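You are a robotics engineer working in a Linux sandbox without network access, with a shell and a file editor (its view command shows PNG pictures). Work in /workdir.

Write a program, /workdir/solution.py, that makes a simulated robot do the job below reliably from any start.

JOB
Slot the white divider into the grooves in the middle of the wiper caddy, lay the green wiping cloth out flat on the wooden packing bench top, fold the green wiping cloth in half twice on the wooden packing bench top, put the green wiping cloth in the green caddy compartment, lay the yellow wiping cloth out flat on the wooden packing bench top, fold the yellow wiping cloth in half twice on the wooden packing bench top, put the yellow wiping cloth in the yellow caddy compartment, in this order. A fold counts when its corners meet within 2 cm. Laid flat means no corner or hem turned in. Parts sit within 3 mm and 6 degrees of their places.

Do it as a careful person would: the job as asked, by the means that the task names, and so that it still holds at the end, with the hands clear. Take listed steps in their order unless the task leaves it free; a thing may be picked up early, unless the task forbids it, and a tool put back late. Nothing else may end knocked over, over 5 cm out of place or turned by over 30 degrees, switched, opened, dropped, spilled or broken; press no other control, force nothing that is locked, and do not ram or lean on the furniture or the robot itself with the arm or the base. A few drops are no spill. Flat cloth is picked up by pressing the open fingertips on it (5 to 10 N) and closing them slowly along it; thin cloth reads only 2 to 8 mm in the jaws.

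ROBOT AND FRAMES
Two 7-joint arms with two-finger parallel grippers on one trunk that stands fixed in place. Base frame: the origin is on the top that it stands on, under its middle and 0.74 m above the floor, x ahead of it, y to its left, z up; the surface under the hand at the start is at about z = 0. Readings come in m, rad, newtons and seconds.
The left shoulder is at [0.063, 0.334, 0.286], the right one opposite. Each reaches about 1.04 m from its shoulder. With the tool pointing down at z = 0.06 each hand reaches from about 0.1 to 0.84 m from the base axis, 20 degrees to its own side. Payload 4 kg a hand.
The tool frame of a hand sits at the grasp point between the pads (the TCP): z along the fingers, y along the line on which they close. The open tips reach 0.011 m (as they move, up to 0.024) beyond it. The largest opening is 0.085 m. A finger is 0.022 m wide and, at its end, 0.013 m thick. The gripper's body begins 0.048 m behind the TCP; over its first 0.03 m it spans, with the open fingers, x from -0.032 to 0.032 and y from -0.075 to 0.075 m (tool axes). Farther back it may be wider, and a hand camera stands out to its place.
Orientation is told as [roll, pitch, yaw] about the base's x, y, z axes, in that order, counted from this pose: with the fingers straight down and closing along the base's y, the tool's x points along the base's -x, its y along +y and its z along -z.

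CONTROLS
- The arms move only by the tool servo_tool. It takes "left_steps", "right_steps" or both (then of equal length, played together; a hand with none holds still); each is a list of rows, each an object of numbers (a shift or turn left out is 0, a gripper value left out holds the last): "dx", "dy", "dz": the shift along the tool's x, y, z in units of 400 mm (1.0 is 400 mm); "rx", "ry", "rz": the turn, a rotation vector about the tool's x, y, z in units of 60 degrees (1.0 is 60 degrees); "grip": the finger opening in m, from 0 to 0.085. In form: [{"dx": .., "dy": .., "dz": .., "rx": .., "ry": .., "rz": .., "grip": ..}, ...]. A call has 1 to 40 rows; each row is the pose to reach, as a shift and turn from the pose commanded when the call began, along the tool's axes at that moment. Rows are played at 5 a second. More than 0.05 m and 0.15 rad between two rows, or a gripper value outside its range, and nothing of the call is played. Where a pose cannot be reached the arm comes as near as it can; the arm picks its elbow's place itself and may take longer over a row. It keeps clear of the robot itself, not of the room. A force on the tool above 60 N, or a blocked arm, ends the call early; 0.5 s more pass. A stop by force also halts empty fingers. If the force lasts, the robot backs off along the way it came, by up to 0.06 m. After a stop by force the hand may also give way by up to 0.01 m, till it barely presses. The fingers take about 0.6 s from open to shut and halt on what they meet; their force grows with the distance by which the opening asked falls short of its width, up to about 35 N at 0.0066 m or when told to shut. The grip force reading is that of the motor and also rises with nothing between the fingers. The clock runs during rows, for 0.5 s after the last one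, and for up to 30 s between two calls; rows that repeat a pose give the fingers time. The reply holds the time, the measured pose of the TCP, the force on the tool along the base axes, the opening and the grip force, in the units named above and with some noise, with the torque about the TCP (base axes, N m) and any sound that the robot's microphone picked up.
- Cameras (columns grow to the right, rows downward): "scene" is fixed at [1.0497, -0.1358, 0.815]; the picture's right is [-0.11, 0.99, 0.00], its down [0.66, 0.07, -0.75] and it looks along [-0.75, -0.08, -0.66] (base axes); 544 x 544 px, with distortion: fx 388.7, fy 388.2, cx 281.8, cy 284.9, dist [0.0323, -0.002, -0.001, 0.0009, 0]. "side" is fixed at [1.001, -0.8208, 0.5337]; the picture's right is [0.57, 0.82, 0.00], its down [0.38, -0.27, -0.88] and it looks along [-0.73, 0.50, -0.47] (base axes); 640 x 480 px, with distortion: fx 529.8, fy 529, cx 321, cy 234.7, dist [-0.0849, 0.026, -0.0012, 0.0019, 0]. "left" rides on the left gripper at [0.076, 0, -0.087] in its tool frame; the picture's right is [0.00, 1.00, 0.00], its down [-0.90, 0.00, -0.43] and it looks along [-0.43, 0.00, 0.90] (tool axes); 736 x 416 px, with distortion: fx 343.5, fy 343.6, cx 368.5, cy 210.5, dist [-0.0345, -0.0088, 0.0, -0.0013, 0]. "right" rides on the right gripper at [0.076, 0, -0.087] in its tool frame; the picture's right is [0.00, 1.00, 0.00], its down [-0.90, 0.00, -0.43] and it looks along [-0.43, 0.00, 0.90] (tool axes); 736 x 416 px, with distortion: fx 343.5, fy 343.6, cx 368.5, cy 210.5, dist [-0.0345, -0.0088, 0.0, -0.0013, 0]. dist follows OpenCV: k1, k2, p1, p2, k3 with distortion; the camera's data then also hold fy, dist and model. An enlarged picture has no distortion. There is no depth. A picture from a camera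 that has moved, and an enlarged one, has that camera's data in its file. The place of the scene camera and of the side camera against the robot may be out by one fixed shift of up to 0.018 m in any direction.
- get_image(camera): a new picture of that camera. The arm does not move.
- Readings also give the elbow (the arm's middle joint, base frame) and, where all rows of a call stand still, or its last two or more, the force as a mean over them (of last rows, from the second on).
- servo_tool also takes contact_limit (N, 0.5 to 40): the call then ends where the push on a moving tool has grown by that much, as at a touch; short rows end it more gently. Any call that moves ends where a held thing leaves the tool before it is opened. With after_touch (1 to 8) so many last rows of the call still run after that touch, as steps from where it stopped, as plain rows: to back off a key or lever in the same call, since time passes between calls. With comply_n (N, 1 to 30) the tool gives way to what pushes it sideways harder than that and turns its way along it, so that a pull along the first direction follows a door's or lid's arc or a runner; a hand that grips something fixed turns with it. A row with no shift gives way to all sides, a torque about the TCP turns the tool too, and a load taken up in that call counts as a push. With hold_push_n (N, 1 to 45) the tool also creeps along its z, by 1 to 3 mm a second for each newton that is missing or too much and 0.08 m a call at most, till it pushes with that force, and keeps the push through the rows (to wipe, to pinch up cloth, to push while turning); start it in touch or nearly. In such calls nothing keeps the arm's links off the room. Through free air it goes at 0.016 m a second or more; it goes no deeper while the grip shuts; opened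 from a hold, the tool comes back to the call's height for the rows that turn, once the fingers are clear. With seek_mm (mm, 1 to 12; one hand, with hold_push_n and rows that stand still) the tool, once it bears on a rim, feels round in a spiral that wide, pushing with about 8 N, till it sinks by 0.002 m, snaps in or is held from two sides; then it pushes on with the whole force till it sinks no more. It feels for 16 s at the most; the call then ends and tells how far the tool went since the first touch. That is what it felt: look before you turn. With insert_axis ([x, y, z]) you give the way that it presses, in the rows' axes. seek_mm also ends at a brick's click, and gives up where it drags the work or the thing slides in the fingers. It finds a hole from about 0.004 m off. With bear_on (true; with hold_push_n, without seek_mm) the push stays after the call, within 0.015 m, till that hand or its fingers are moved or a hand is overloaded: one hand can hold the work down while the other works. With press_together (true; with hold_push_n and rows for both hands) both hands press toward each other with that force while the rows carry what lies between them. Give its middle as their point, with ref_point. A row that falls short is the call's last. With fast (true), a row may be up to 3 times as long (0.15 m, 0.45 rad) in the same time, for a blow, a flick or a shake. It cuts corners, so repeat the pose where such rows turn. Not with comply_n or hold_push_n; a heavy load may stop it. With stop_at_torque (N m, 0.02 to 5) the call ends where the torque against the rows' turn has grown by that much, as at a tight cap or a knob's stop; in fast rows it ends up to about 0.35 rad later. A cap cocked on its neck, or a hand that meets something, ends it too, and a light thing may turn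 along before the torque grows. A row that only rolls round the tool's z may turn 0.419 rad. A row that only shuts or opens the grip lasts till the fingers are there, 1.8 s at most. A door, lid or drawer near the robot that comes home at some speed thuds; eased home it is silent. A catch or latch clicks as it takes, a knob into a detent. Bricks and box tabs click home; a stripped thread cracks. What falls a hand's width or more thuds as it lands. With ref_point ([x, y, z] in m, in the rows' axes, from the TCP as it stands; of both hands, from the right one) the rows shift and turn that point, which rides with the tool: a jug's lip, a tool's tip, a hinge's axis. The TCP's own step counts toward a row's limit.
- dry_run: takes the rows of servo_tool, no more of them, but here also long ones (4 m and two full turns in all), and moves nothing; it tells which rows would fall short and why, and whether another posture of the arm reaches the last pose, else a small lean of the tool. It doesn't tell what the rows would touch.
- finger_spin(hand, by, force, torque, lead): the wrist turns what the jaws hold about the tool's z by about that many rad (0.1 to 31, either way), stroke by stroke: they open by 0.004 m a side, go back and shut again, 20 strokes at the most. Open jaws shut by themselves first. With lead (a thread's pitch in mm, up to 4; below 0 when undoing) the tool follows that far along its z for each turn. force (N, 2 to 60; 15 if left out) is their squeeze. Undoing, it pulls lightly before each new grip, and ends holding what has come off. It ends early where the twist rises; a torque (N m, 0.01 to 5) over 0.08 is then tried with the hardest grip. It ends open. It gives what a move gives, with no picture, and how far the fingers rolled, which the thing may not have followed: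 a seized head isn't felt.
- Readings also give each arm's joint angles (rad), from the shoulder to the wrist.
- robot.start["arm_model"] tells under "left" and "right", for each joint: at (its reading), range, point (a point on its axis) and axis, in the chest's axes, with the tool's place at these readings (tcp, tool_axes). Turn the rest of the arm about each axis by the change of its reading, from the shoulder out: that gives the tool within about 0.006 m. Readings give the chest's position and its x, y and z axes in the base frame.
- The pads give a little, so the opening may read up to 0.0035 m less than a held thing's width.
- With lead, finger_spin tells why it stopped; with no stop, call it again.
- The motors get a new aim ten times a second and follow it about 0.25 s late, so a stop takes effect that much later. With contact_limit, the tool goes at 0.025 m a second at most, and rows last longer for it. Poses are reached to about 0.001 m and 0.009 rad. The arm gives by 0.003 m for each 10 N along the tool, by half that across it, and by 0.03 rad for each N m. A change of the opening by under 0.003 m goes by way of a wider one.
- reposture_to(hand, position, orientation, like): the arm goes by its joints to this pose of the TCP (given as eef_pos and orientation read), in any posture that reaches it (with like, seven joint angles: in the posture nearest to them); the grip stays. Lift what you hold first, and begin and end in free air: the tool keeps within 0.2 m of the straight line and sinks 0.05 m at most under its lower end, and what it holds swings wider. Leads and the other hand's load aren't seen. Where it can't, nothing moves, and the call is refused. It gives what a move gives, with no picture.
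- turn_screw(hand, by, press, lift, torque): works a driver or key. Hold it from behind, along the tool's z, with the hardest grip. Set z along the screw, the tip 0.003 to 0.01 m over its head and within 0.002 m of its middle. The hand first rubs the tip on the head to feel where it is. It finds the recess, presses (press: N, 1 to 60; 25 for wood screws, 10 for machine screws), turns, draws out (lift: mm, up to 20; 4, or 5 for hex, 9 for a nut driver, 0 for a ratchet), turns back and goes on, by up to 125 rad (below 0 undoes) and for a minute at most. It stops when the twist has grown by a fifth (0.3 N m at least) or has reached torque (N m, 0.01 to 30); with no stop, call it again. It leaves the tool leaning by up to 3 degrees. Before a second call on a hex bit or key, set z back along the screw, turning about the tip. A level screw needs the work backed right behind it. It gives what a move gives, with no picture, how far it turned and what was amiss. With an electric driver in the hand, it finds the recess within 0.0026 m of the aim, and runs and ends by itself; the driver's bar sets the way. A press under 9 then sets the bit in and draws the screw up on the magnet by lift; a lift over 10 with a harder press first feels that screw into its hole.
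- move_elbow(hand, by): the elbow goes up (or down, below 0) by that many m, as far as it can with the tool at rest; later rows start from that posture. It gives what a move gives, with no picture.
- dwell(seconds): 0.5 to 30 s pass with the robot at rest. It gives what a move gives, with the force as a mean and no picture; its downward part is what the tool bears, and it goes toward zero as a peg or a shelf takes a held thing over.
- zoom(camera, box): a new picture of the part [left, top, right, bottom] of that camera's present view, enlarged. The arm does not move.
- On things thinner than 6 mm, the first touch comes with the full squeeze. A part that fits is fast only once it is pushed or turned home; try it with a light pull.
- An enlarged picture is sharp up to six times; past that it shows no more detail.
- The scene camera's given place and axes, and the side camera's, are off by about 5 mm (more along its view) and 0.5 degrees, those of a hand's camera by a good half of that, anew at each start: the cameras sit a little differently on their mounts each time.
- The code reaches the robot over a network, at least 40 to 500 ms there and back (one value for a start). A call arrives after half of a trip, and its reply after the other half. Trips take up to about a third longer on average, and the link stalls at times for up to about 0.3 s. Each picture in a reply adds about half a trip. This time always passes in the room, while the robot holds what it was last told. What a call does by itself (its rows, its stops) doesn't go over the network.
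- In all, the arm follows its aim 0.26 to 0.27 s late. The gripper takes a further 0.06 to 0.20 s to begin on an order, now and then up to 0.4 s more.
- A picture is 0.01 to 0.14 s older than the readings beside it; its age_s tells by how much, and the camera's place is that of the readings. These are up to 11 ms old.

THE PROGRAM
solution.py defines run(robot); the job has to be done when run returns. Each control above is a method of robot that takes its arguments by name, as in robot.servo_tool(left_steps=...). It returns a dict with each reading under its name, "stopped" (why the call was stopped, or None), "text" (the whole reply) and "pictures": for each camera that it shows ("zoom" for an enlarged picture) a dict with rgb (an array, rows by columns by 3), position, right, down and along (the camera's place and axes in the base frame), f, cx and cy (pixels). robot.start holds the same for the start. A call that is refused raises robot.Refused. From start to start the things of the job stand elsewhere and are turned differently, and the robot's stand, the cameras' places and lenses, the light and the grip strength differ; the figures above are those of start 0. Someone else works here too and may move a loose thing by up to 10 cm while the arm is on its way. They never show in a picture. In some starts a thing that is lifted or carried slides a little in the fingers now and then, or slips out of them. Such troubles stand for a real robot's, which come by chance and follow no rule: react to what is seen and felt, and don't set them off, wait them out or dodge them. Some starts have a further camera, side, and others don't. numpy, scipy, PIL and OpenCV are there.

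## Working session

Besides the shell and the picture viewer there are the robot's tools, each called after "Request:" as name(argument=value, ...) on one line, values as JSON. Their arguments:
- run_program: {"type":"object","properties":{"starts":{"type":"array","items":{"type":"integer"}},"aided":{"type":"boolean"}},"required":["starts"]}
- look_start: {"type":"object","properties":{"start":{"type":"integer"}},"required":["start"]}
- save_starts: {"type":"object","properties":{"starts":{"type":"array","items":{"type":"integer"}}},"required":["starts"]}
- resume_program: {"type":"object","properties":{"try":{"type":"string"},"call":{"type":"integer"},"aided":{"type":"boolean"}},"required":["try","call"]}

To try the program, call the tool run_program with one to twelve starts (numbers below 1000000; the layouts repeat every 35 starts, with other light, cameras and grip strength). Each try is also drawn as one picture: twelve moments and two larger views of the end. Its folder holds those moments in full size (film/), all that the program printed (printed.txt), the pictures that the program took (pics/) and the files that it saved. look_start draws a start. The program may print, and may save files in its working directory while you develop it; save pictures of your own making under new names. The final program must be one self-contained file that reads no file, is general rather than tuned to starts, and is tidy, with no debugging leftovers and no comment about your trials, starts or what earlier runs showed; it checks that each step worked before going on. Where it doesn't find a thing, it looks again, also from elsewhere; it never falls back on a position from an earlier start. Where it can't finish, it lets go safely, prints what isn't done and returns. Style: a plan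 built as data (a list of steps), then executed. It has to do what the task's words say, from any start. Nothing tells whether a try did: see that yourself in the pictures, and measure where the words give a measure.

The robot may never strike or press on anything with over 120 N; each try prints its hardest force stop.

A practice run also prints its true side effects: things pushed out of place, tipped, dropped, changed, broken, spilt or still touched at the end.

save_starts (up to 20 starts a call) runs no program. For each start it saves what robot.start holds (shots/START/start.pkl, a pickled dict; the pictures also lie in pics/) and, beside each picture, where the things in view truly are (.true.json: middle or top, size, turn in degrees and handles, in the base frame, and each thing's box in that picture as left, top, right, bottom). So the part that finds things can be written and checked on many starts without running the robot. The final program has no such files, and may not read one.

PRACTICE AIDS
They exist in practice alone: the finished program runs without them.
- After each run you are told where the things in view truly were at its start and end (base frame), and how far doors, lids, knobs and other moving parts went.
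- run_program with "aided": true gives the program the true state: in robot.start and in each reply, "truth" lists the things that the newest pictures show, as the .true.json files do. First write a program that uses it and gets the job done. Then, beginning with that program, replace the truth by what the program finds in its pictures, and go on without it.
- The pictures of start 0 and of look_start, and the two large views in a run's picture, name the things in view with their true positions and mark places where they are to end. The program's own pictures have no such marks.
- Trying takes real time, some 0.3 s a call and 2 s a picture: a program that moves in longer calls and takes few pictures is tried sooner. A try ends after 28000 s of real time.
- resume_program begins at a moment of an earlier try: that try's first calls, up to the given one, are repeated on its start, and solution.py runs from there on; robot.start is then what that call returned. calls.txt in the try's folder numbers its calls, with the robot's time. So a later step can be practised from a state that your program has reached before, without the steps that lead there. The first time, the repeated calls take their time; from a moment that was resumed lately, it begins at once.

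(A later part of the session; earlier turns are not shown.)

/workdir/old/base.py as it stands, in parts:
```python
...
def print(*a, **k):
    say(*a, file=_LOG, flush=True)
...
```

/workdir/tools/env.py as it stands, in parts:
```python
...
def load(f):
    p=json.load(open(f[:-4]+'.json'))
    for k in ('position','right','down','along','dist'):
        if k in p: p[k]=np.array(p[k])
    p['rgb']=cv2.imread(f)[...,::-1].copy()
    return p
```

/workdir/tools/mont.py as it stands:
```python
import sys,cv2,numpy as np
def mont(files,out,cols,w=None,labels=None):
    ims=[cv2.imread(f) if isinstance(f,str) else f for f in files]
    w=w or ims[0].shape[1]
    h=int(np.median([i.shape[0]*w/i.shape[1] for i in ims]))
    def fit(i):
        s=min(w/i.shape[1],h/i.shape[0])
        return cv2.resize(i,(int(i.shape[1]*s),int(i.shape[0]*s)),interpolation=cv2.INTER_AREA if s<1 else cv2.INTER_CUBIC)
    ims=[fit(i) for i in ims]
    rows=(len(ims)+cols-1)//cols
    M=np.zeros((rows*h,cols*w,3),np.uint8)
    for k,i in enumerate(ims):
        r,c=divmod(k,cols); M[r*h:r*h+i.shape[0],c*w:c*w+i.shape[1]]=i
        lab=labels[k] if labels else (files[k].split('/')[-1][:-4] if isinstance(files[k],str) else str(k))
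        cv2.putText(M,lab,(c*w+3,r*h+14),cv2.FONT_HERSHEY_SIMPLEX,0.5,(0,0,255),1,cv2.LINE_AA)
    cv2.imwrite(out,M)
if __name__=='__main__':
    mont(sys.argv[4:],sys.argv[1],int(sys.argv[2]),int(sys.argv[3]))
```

```bash
cd /workdir; for s in 1 2 3 8; do echo == $s; cut -c1-260 runs/023_start$s/log.txt; done; cat > tools/show.sh <<'E'
#!/bin/bash
# usage: show.sh NNN [width] [cols] [starts regex] [tag regex]: montage of the v*.png of run NNN
cd /workdir
python3 - "$1" "${2:-200}" "${3:-8}" "${4:-.*}" "${5:-.*}" <<'PY'
import sys,glob,re; sys.path.insert(0,'tools')
from mont import mont
F=[];Lb=[]
for d in sorted(glob.glob(f'runs/{sys.argv[1]}_start*'),key=lambda d:int(d.split('start')[1])):
    if not re.fullmatch(sys.argv[4],d.split('start')[1]): continue
    for f in sorted(glob.glob(d+'/v[0-9]*.png'),key=lambda f:int(f.split('/v')[-1].split('_')[0])):
        t=f.split('/')[-1][1:-4]
        if re.fullmatch(sys.argv[5],t.split('_')[1]) or re.fullmatch(sys.argv[5],t.split('_')[0]): F.append(f);Lb.append(d.split('start')[1]+':'+t)
mont(F,'view/a.png',int(sys.argv[3]),int(sys.argv[2]),Lb)
PY
E
tools/show.sh 023 200 8 '1|2'
```

```text
== 1
[0] STEP find the caddy and the cloths
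[25] caddy [0.344, -0.085] 0.001 edge 0.569 {'green': np.float64(1.0), 'yellow': np.float64(-1.0)} bias {'left': [-0.001, -0.001, -0.0], 'right': [0.003, 0.0, -0.0]}
[25] STEP lay the green cloth out flat
[30] look 1 g area 0.461 at [0.439, -0.627] flaws [1.0, 2.6, 5.3, 16.7] hems [10.6, 22.7] box [0.217, 0.19] misfit [0.054, 0.065] relief 0.77
[30] PICK cost 1.002 spot [0.422, -0.519] u [0.76, -0.65]
[41] pinch [('r', [0.44, -0.532, 0.002], [0.0, 0.0], 0.002)]
[66] hang 2 drop 0.316 [(np.float64(-1.5), [0.076, 0.011, -0.23], 0.242, np.float64(2.1), np.float64(1.0)), (np.float64(0.2), [0.026, -0.03, -0.219], 0.223, np.float64(2.3), np.float64(3.9)), (np.float64(0.8), [0.031, 0.049, -0.249], 0.256, np.float64(2.1), np
[95] GRAB [0.076, 0.011, -0.23] 0.0043
[100] taut 0.24 True 0.0043 0.002
[116] look 6 g area 0.312 at [0.285, -0.311] flaws [4.0, 8.9, 12.1, 16.3] hems [16.4, 18.6] box [0.116, 0.296] misfit [0.046, 0.059] relief 0.60
[116] PICK cost 4.748 spot [0.237, -0.269] u [0.028, -1.0]
[126] pinch [('r', [0.228, -0.291, 0.006], [-0.24, -0.007], 0.0077)]
[127]   !left p=[0.42, 0.25, 0.296] miss=0.249 1.50 f=[-0.5, -1.5, 0.1] gap=0.0852 q=[0.4, 0.15, 0.21, 1.65, -0.02, 1.35, 0.13] stopped in row 4 (right hand): the held thing left the tool; the commanded pose is now the measured one
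[127]   !right p=[0.227, -0.29, 0.084] miss=0.414 1.88 f=[-0.2, 0.7, -0.6] gap=0.0001 q=[0.82, 0.33, 0.83, 2.44, -0.36, 0.75, 0.34] stopped in row 4 (right hand): the held thing left the tool; the commanded pose is now the measured one
[127] TROUBLE stopped in row 4 (right hand): the held thing left the tool; the commanded pose is now the measured one
[133] look 7 g area 0.309 at [0.279, -0.316] flaws [6.5, 6.7, 7.8, 7.9] hems [11.5, 11.9, 13.0, 15.3] box [0.115, 0.285] misfit [0.042, 0.059] relief 0.40
[133] PICK cost 6.716 spot [0.269, -0.457] u [-0.291, 0.957]
[143] pinch [('r', [0.258, -0.438, 0.002], [-0.057, -0.017], 0.0025)]
[167] hang 8 drop 0.324 [(np.float64(-3.0), [0.005, -0.061, -0.223], 0.232, np.float64(3.8), np.float64(1.2)), (np.float64(-0.9), [-0.007, -0.058, -0.224], 0.231, np.float64(1.7), np.float64(1.1)), (np.float64(-0.7), [-0.013, -0.048, -0.23], 0.235, np.float64(
[188] GRAB [0.005, -0.061, -0.223] 0.0035
[194] taut 0.233 True 0.0035 0.0021
[210] look 12 g area 0.323 at [0.288, -0.315] flaws [6.6, 7.5, 8.0, 11.0] hems [8.9, 12.4] box [0.109, 0.305] misfit [0.052, 0.063] relief 0.51
[210] RELAY turn 0.052 way -1.0
[220] pinch [('l', [0.246, -0.28, 0.003], [0.0, -0.0], 0.0072), ('r', [0.227, -0.438, 0.005], [-0.16, 0.012], 0.007)]
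[238] look 14 g area 0.673 at [0.359, -0.388] flaws [0.9, 3.6, 6.7] hems [8.3, 8.3] box [0.223, 0.252] misfit [0.044, 0.047] relief 0.48
[238] RELAY turn 0.028 way -1.0
[250] pinch [('l', [0.282, -0.313, 0.003], [0.0, 0.0], 0.0), ('r', [0.265, -0.474, 0.004], [-0.0, 0.0], 0.0079)]
[253] TROUBLE a pinch missed the cloth
[256] FAILED the green cloth would not lie flat
== 2
[0] STEP find the caddy and the cloths
[27] caddy [0.345, -0.085] 0.001 edge 0.567 {'green': np.float64(1.0), 'yellow': np.float64(-1.0)} bias {'left': [-0.004, 0.001, 0.0], 'right': [-0.001, 0.002, 0.0]}
[27] STEP lay the green cloth out flat
[32] look 1 g area 0.291 at [0.437, -0.721] flaws [2.2, 5.0, 7.4, 10.3] hems [15.7] box [0.197, 0.134] misfit [0.05, 0.033] relief 0.85
[32] PICK cost 2.166 spot [0.517, -0.701] u [-0.995, -0.098]
[42] pinch [('r', [0.498, -0.704, 0.003], [0.0, -0.0], 0.0002)]
[44] TROUBLE a pinch missed the cloth
[49] look 2 g area 0.285 at [0.427, -0.725] flaws [4.8, 4.8, 6.4, 7.8] hems [] box [0.177, 0.146] misfit [0.062, 0.047] relief 0.86
[49] PICK cost 4.792 spot [0.441, -0.655] u [-0.951, -0.309]
[59] pinch [('r', [0.423, -0.664, 0.008], [0.0, -0.0], 0.0027)]
[85] hang 3 drop 0.308 [(np.float64(-3.5), [-0.076, 0.0, -0.208], 0.222, np.float64(5.1), np.float64(1.7)), (np.float64(-1.5), [-0.001, -0.068, -0.174], 0.187, np.float64(4.2), np.float64(1.3)), (np.float64(0.0), [0.034, 0.056, -0.247], 0.256, np.float64(1.8),
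[109] GRAB [-0.076, 0.0, -0.208] 0.0018
[116] taut 0.219 True 0.0018 0.0023
[134] look 7 g area 0.691 at [0.363, -0.383] flaws [0.9, 3.5, 7.2, 7.6] hems [5.1, 10.2, 10.5] box [0.233, 0.232] misfit [0.03, 0.042] relief 0.54
[134] RELAY turn 1.683 way -1.0
[146] pinch [('l', [0.449, -0.304, 0.003], [-0.025, -0.158], 0.0022), ('r', [0.304, -0.287, 0.004], [-0.023, -0.199], 0.0056)]
[167] look 9 g area 0.848 at [0.359, -0.378] flaws [1.4, 1.7, 3.1, 5.0] hems [1.8, 5.5, 6.9] box [0.272, 0.235] misfit [0.013, 0.016] relief 0.38
[167] RELAY turn 1.58 way -1.0
[180] pinch [('l', [0.448, -0.287, 0.002], [-0.0, -0.08], 0.0031), ('r', [0.274, -0.286, 0.005], [-0.016, -0.38], 0.0057)]
[205] look 11 g area 1.000 at [0.37, -0.378] flaws [1.3, 1.6, 2.4, 8.1] hems [2.9, 3.0, 10.4, 11.0] box [0.272, 0.271] misfit [0.017, 0.024] relief 0.14
[205] RELAY turn -0.002 way 1.0
[217] pinch [('l', [0.508, -0.29, 0.003], [0.16, 0.01], 0.0023), ('r', [0.495, -0.46, 0.002], [-0.0, 0.0], 0.0024)]
[222]   !left p=[0.28, -0.287, 0.279] miss=0.062 0.06 f=[-0.5, -0.7, 0.0] gap=0.0023 q=[1.07, 0.92, -0.66, 0.54, 0.54, 1.69, -1.46] None
[222]   !right p=[0.261, -0.453, 0.276] miss=0.055 0.00 f=[-0.1, 0.1, -0.2] gap=0.0024 q=[-1.8, -0.28, -0.93, 2.0, -0.23, 1.32, 0.91] None
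[222] TROUBLE an arm fell short of its pose
[226]   !left p=[0.373, -0.265, 0.094] miss=0.082 0.07 f=[-1.3, -0.3, -1.2] gap=0.0023 q=[0.86, 1.06, -0.64, 0.87, 0.57, 1.28, -1.41] stopped in row 11 (right hand): the held thing left the tool; the commanded pose is now the measured one
[226] FAILED stopped in row 11 (right hand): the held thing left the tool; the commanded pose is now the measured one
== 3
[0] STEP find the caddy and the cloths
[24] caddy [0.345, -0.085] 0.0 edge 0.566 {'green': np.float64(1.0), 'yellow': np.float64(-1.0)} bias {'left': [-0.005, -0.004, -0.001], 'right': [0.0, 0.003, 0.001]}
[24] STEP lay the green cloth out flat
[30] look 1 g area 0.370 at [0.439, -0.605] flaws [2.9, 3.6, 7.0, 7.5] hems [] box [0.212, 0.162] misfit [0.06, 0.062] relief 0.91
[30] PICK cost 2.861 spot [0.546, -0.613] u [-0.018, -1.0]
[39] pinch [('r', [0.547, -0.633, 0.003], [0.0, -0.0], 0.0)]
[41] TROUBLE a pinch missed the cloth
[46] look 2 g area 0.381 at [0.44, -0.61] flaws [4.2, 4.3, 4.6, 10.5] hems [17.7] box [0.171, 0.207] misfit [0.062, 0.057] relief 0.70
[46] PICK cost 4.275 spot [0.471, -0.542] u [0.206, -0.978]
[55] pinch [('r', [0.474, -0.564, 0.003], [0.0, 0.0], 0.0024)]
[77] hang 3 drop 0.360 [(np.float64(-2.5), [-0.031, 0.001, -0.247], 0.249, np.float64(5.2), np.float64(4.1)), (np.float64(-0.5), [0.06, 0.05, -0.227], 0.24, np.float64(1.4), np.float64(1.4)), (np.float64(0.7), [0.044, 0.044, -0.274], 0.281, np.float64(1.9), np
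[104] GRAB [-0.031, 0.001, -0.247] 0.0032
[109] taut 0.222 True 0.0032 0.0023
[124] look 7 g area 0.454 at [0.29, -0.318] flaws [1.0, 9.0, 10.1, 12.5] hems [10.2, 13.1] box [0.152, 0.297] misfit [0.064, 0.091] relief 0.61
[124] PICK cost 0.986 spot [0.375, -0.328] u [-0.654, -0.757]
[133] pinch [('r', [0.365, -0.343, 0.002], [0.0, -0.0], 0.0023)]
[155] hang 8 drop 0.328 [(np.float64(-1.7), [-0.033, 0.071, -0.241], 0.253, np.float64(3.0), np.float64(1.4)), (np.float64(-1.1), [0.029, -0.082, -0.232], 0.248, np.float64(2.1), np.float64(1.1)), (np.float64(1.7), [-0.005, -0.048, -0.212], 0.217, np.float64(3
[173] GRAB [-0.033, 0.071, -0.241] 0.0022
[178] taut 0.254 True 0.0022 0.0023
[194] look 12 g area 0.708 at [0.328, -0.342] flaws [0.6, 3.3, 5.7, 8.1] hems [5.5, 6.8, 8.3] box [0.229, 0.274] misfit [0.072, 0.094] relief 0.40
[194] RELAY turn -0.069 way -1.0
[199]   !left p=[0.26, -0.206, 0.115] miss=0.119 0.05 f=[-0.4, -0.2, -0.7] gap=0.0424 q=[-1.4, -1.22, -1.59, 1.24, -1.23, 1.67, -0.64] None
[199]   !right p=[0.258, -0.475, 0.118] miss=0.112 0.03 f=[0.4, -0.1, 0.6] gap=0.042 q=[-1.46, 0.27, -0.99, 2.33, 0.37, 0.7, 0.31] None
[199] TROUBLE an arm fell short of its pose
[205] look 13 g area 0.701 at [0.328, -0.343] flaws [0.5, 2.8, 5.8] hems [5.0, 6.9] box [0.229, 0.273] misfit [0.073, 0.095] relief 0.39
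[205] RELAY turn 1.103 way 1.0
[216] pinch [('l', [0.43, -0.427, 0.005], [0.168, -0.318], 0.0047), ('r', [0.292, -0.502, 0.002], [-0.0, 0.0], 0.0045)]
[222]   !left p=[0.421, -0.406, 0.177] miss=0.160 0.97 f=[-0.6, 0.9, 0.7] gap=0.0022 q=[-2.0, -1.53, -0.1, 0.57, -3.03, 1.74, -0.16] None
[222]   !right p=[0.31, -0.495, 0.192] miss=0.125 0.86 f=[0.4, 0.2, -0.4] gap=0.0024 q=[-2.64, -0.65, -1.4, 2.05, -0.68, 1.3, 0.21] None
[222] TROUBLE an arm fell short of its pose
[223]   !left p=[0.421, -0.406, 0.183] miss=0.067 0.05 f=[-0.2, 0.0, -0.2] gap=0.0022 q=[-2.0, -1.53, -0.11, 0.58, -3.02, 1.74, -0.15] None
[223] FAILED an arm fell short of its pose
[224]   !left p=[0.421, -0.406, 0.183] miss=0.067 0.06 f=[0.0, -0.5, 0.5] gap=0.0022 q=[-2.0, -1.53, -0.11, 0.58, -3.02, 1.74, -0.15] None
raceback (most recent call last):
  File "solution.py", line 1083, in run
    _run(robot)
    ~~~~^^^^^^^
  File "solution.py", line 1032, in run
    job.let_go()
    ~~~~~~~~~~^^
  File "solution.py", line 799, in let_go
    bot.rise(0.25, hand)
    ~~~~~~~~^^^^^^^^^^^^
  File "solution.py", line 219, in rise
    self.move({h: within_reach(h, self.aim[h].by(UP * max(height - self.aim[h].p[2], 0))) for h in hands})
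    ~~~~~~~~~^^^^^^^^^^^^^^^^^^^^^^^^^^^^^^^^^^^^^^^^^^^^^^^^^^^^^^^^^^^^^^^^^^^^^^^^^^^^^^^^^^^^^^^^^^^^^
  File "solution.py", line 213, in move
    return self.play({h: path + path[-1:] * hold for h, path in paths.items()}, **options)
           ~~~~~~~~~^^^^^^^^^^^^^^^^^^^^^^^^^^^^^^^^^^^^^^^^^^^^^^^^^^^^^^^^^^^^^^^^^^^^^^
  File "solution.py", line 192, in play
    raise Trouble(stopped or "an arm fell short of its pose")
<run_path>.Trouble: an arm fell short of its pose

== 8
[0] STEP find the caddy and the cloths
[26] caddy [0.344, 0.316] -0.005 edge 0.565 {'green': np.float64(1.0), 'yellow': np.float64(-1.0)} bias {'left': [-0.0, -0.0, -0.0], 'right': [0.0, 0.001, 0.0]}
[26] STEP lay the green cloth out flat
[30] look 1 g area 0.441 at [0.378, -0.312] flaws [0.8, 5.9, 6.9, 10.9] hems [17.7] box [0.216, 0.186] misfit [0.054, 0.067] relief 0.78
[30] PICK cost 0.772 spot [0.319, -0.224] u [0.975, -0.22]
[40] pinch [('r', [0.341, -0.229, 0.002], [0.0, 0.0], 0.0023)]
[64] hang 2 drop 0.312 [(np.float64(-1.6), [0.091, 0.014, -0.238], 0.255, np.float64(3.2), np.float64(1.6)), (np.float64(0.3), [0.034, -0.045, -0.219], 0.226, np.float64(1.9), np.float64(3.4)), (np.float64(3.8), [0.003, -0.014, -0.221], 0.222, np.float64(3.7),
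[83] GRAB [0.091, 0.014, -0.238] 0.0001
[105] hang 5 drop 0.316 [(np.float64(-0.4), [-0.018, 0.038, -0.297], 0.3, np.float64(3.7), np.float64(1.7)), (np.float64(0.2), [0.013, -0.043, -0.219], 0.223, np.float64(1.7), np.float64(2.6)), (np.float64(0.3), [0.081, 0.035, -0.264], 0.278, np.float64(2.5), 
[118] GRAB [-0.018, 0.038, -0.297] 0.0024
[124] taut 0.299 True 0.0024 0.0023
[140] look 9 g area 0.555 at [0.31, 0.012] flaws [1.2, 2.4, 5.5, 9.7] hems [2.8, 9.6, 14.6] box [0.223, 0.26] misfit [0.094, 0.132] relief 0.39
[140] RELAY turn -0.679 way 1.0
[150] pinch [('l', [0.29, 0.151, 0.002], [-0.016, -0.011], 0.0024), ('r', [0.407, 0.021, 0.002], [-0.0, -0.0], 0.0025)]
[173] FAILED the green cloth could not be seen whole
```

View /workdir/view/a.png

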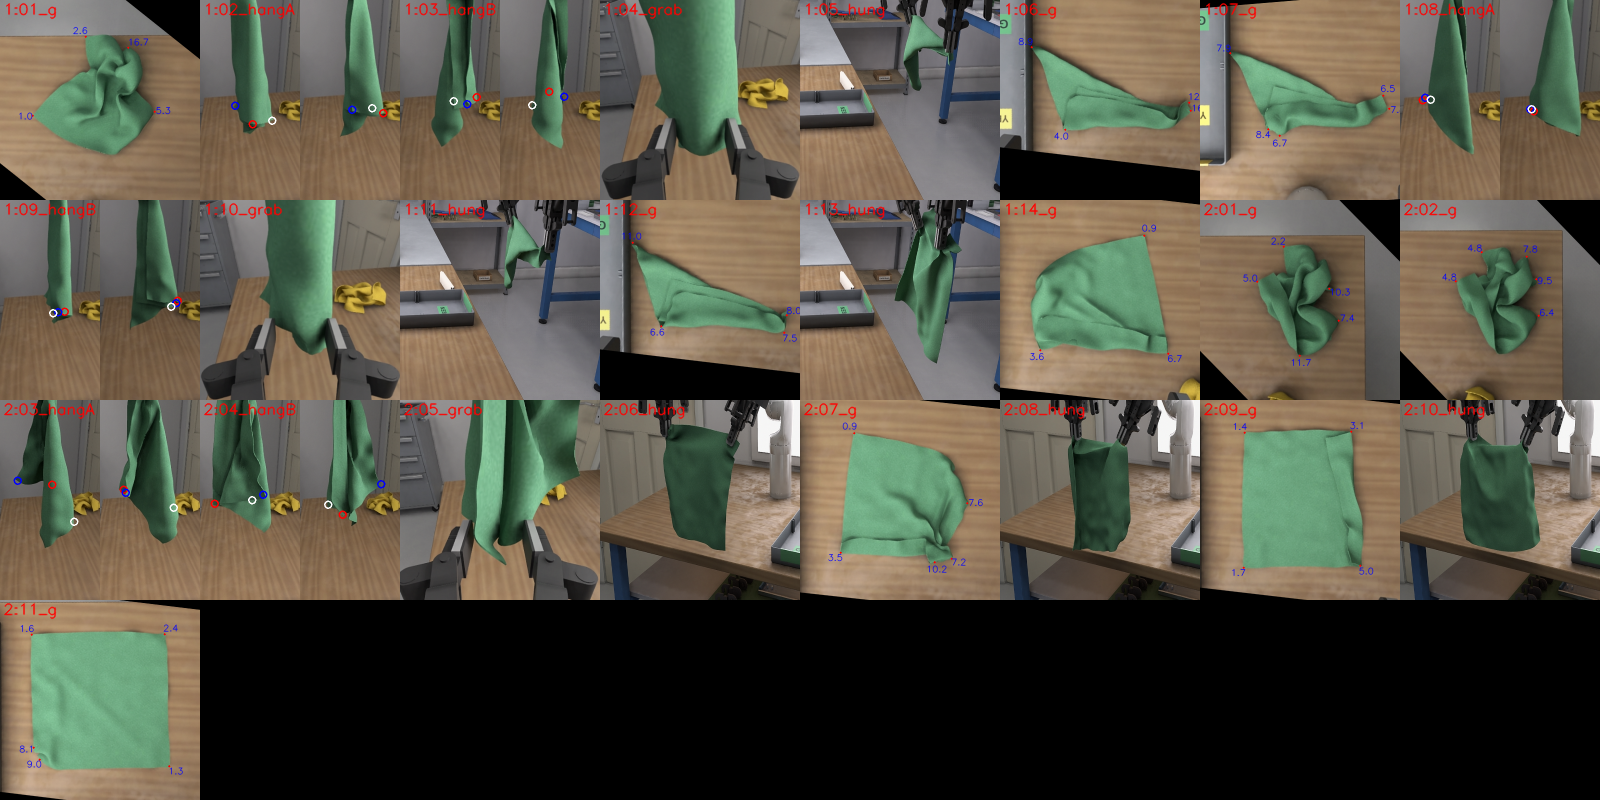

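```bash
cd /workdir; python3 - <<'E'
import pickle,numpy as np
s=pickle.load(open('shots/0/start.pkl','rb'))
for h in ('left','right'):
    m=s['arm_model'][h]
    print(h, type(m), list(m)[:5] if isinstance(m,dict) else '')
    J=m['joints'] if isinstance(m,dict) and 'joints' in m else m
    for j in J: print('  ',j)
E
cp runs/023_start2/v11_g.png /tmp/c.png; python3 tools/mont.py view/a.png 4 380 runs/023_start2/v10_hung.png runs/023_start2/v11_g.png runs/023_start8/v09_g.png $(ls runs/023_start8/pics/*zoom*.png | tail -1)
```

```text
left <class 'dict'> ['at', 'range', 'point', 'axis', 'slides']
   at
   range
   point
   axis
   slides
   tcp
   tool_axes
right <class 'dict'> ['at', 'range', 'point', 'axis', 'slides']
   at
   range
   point
   axis
   slides
   tcp
   tool_axes
```

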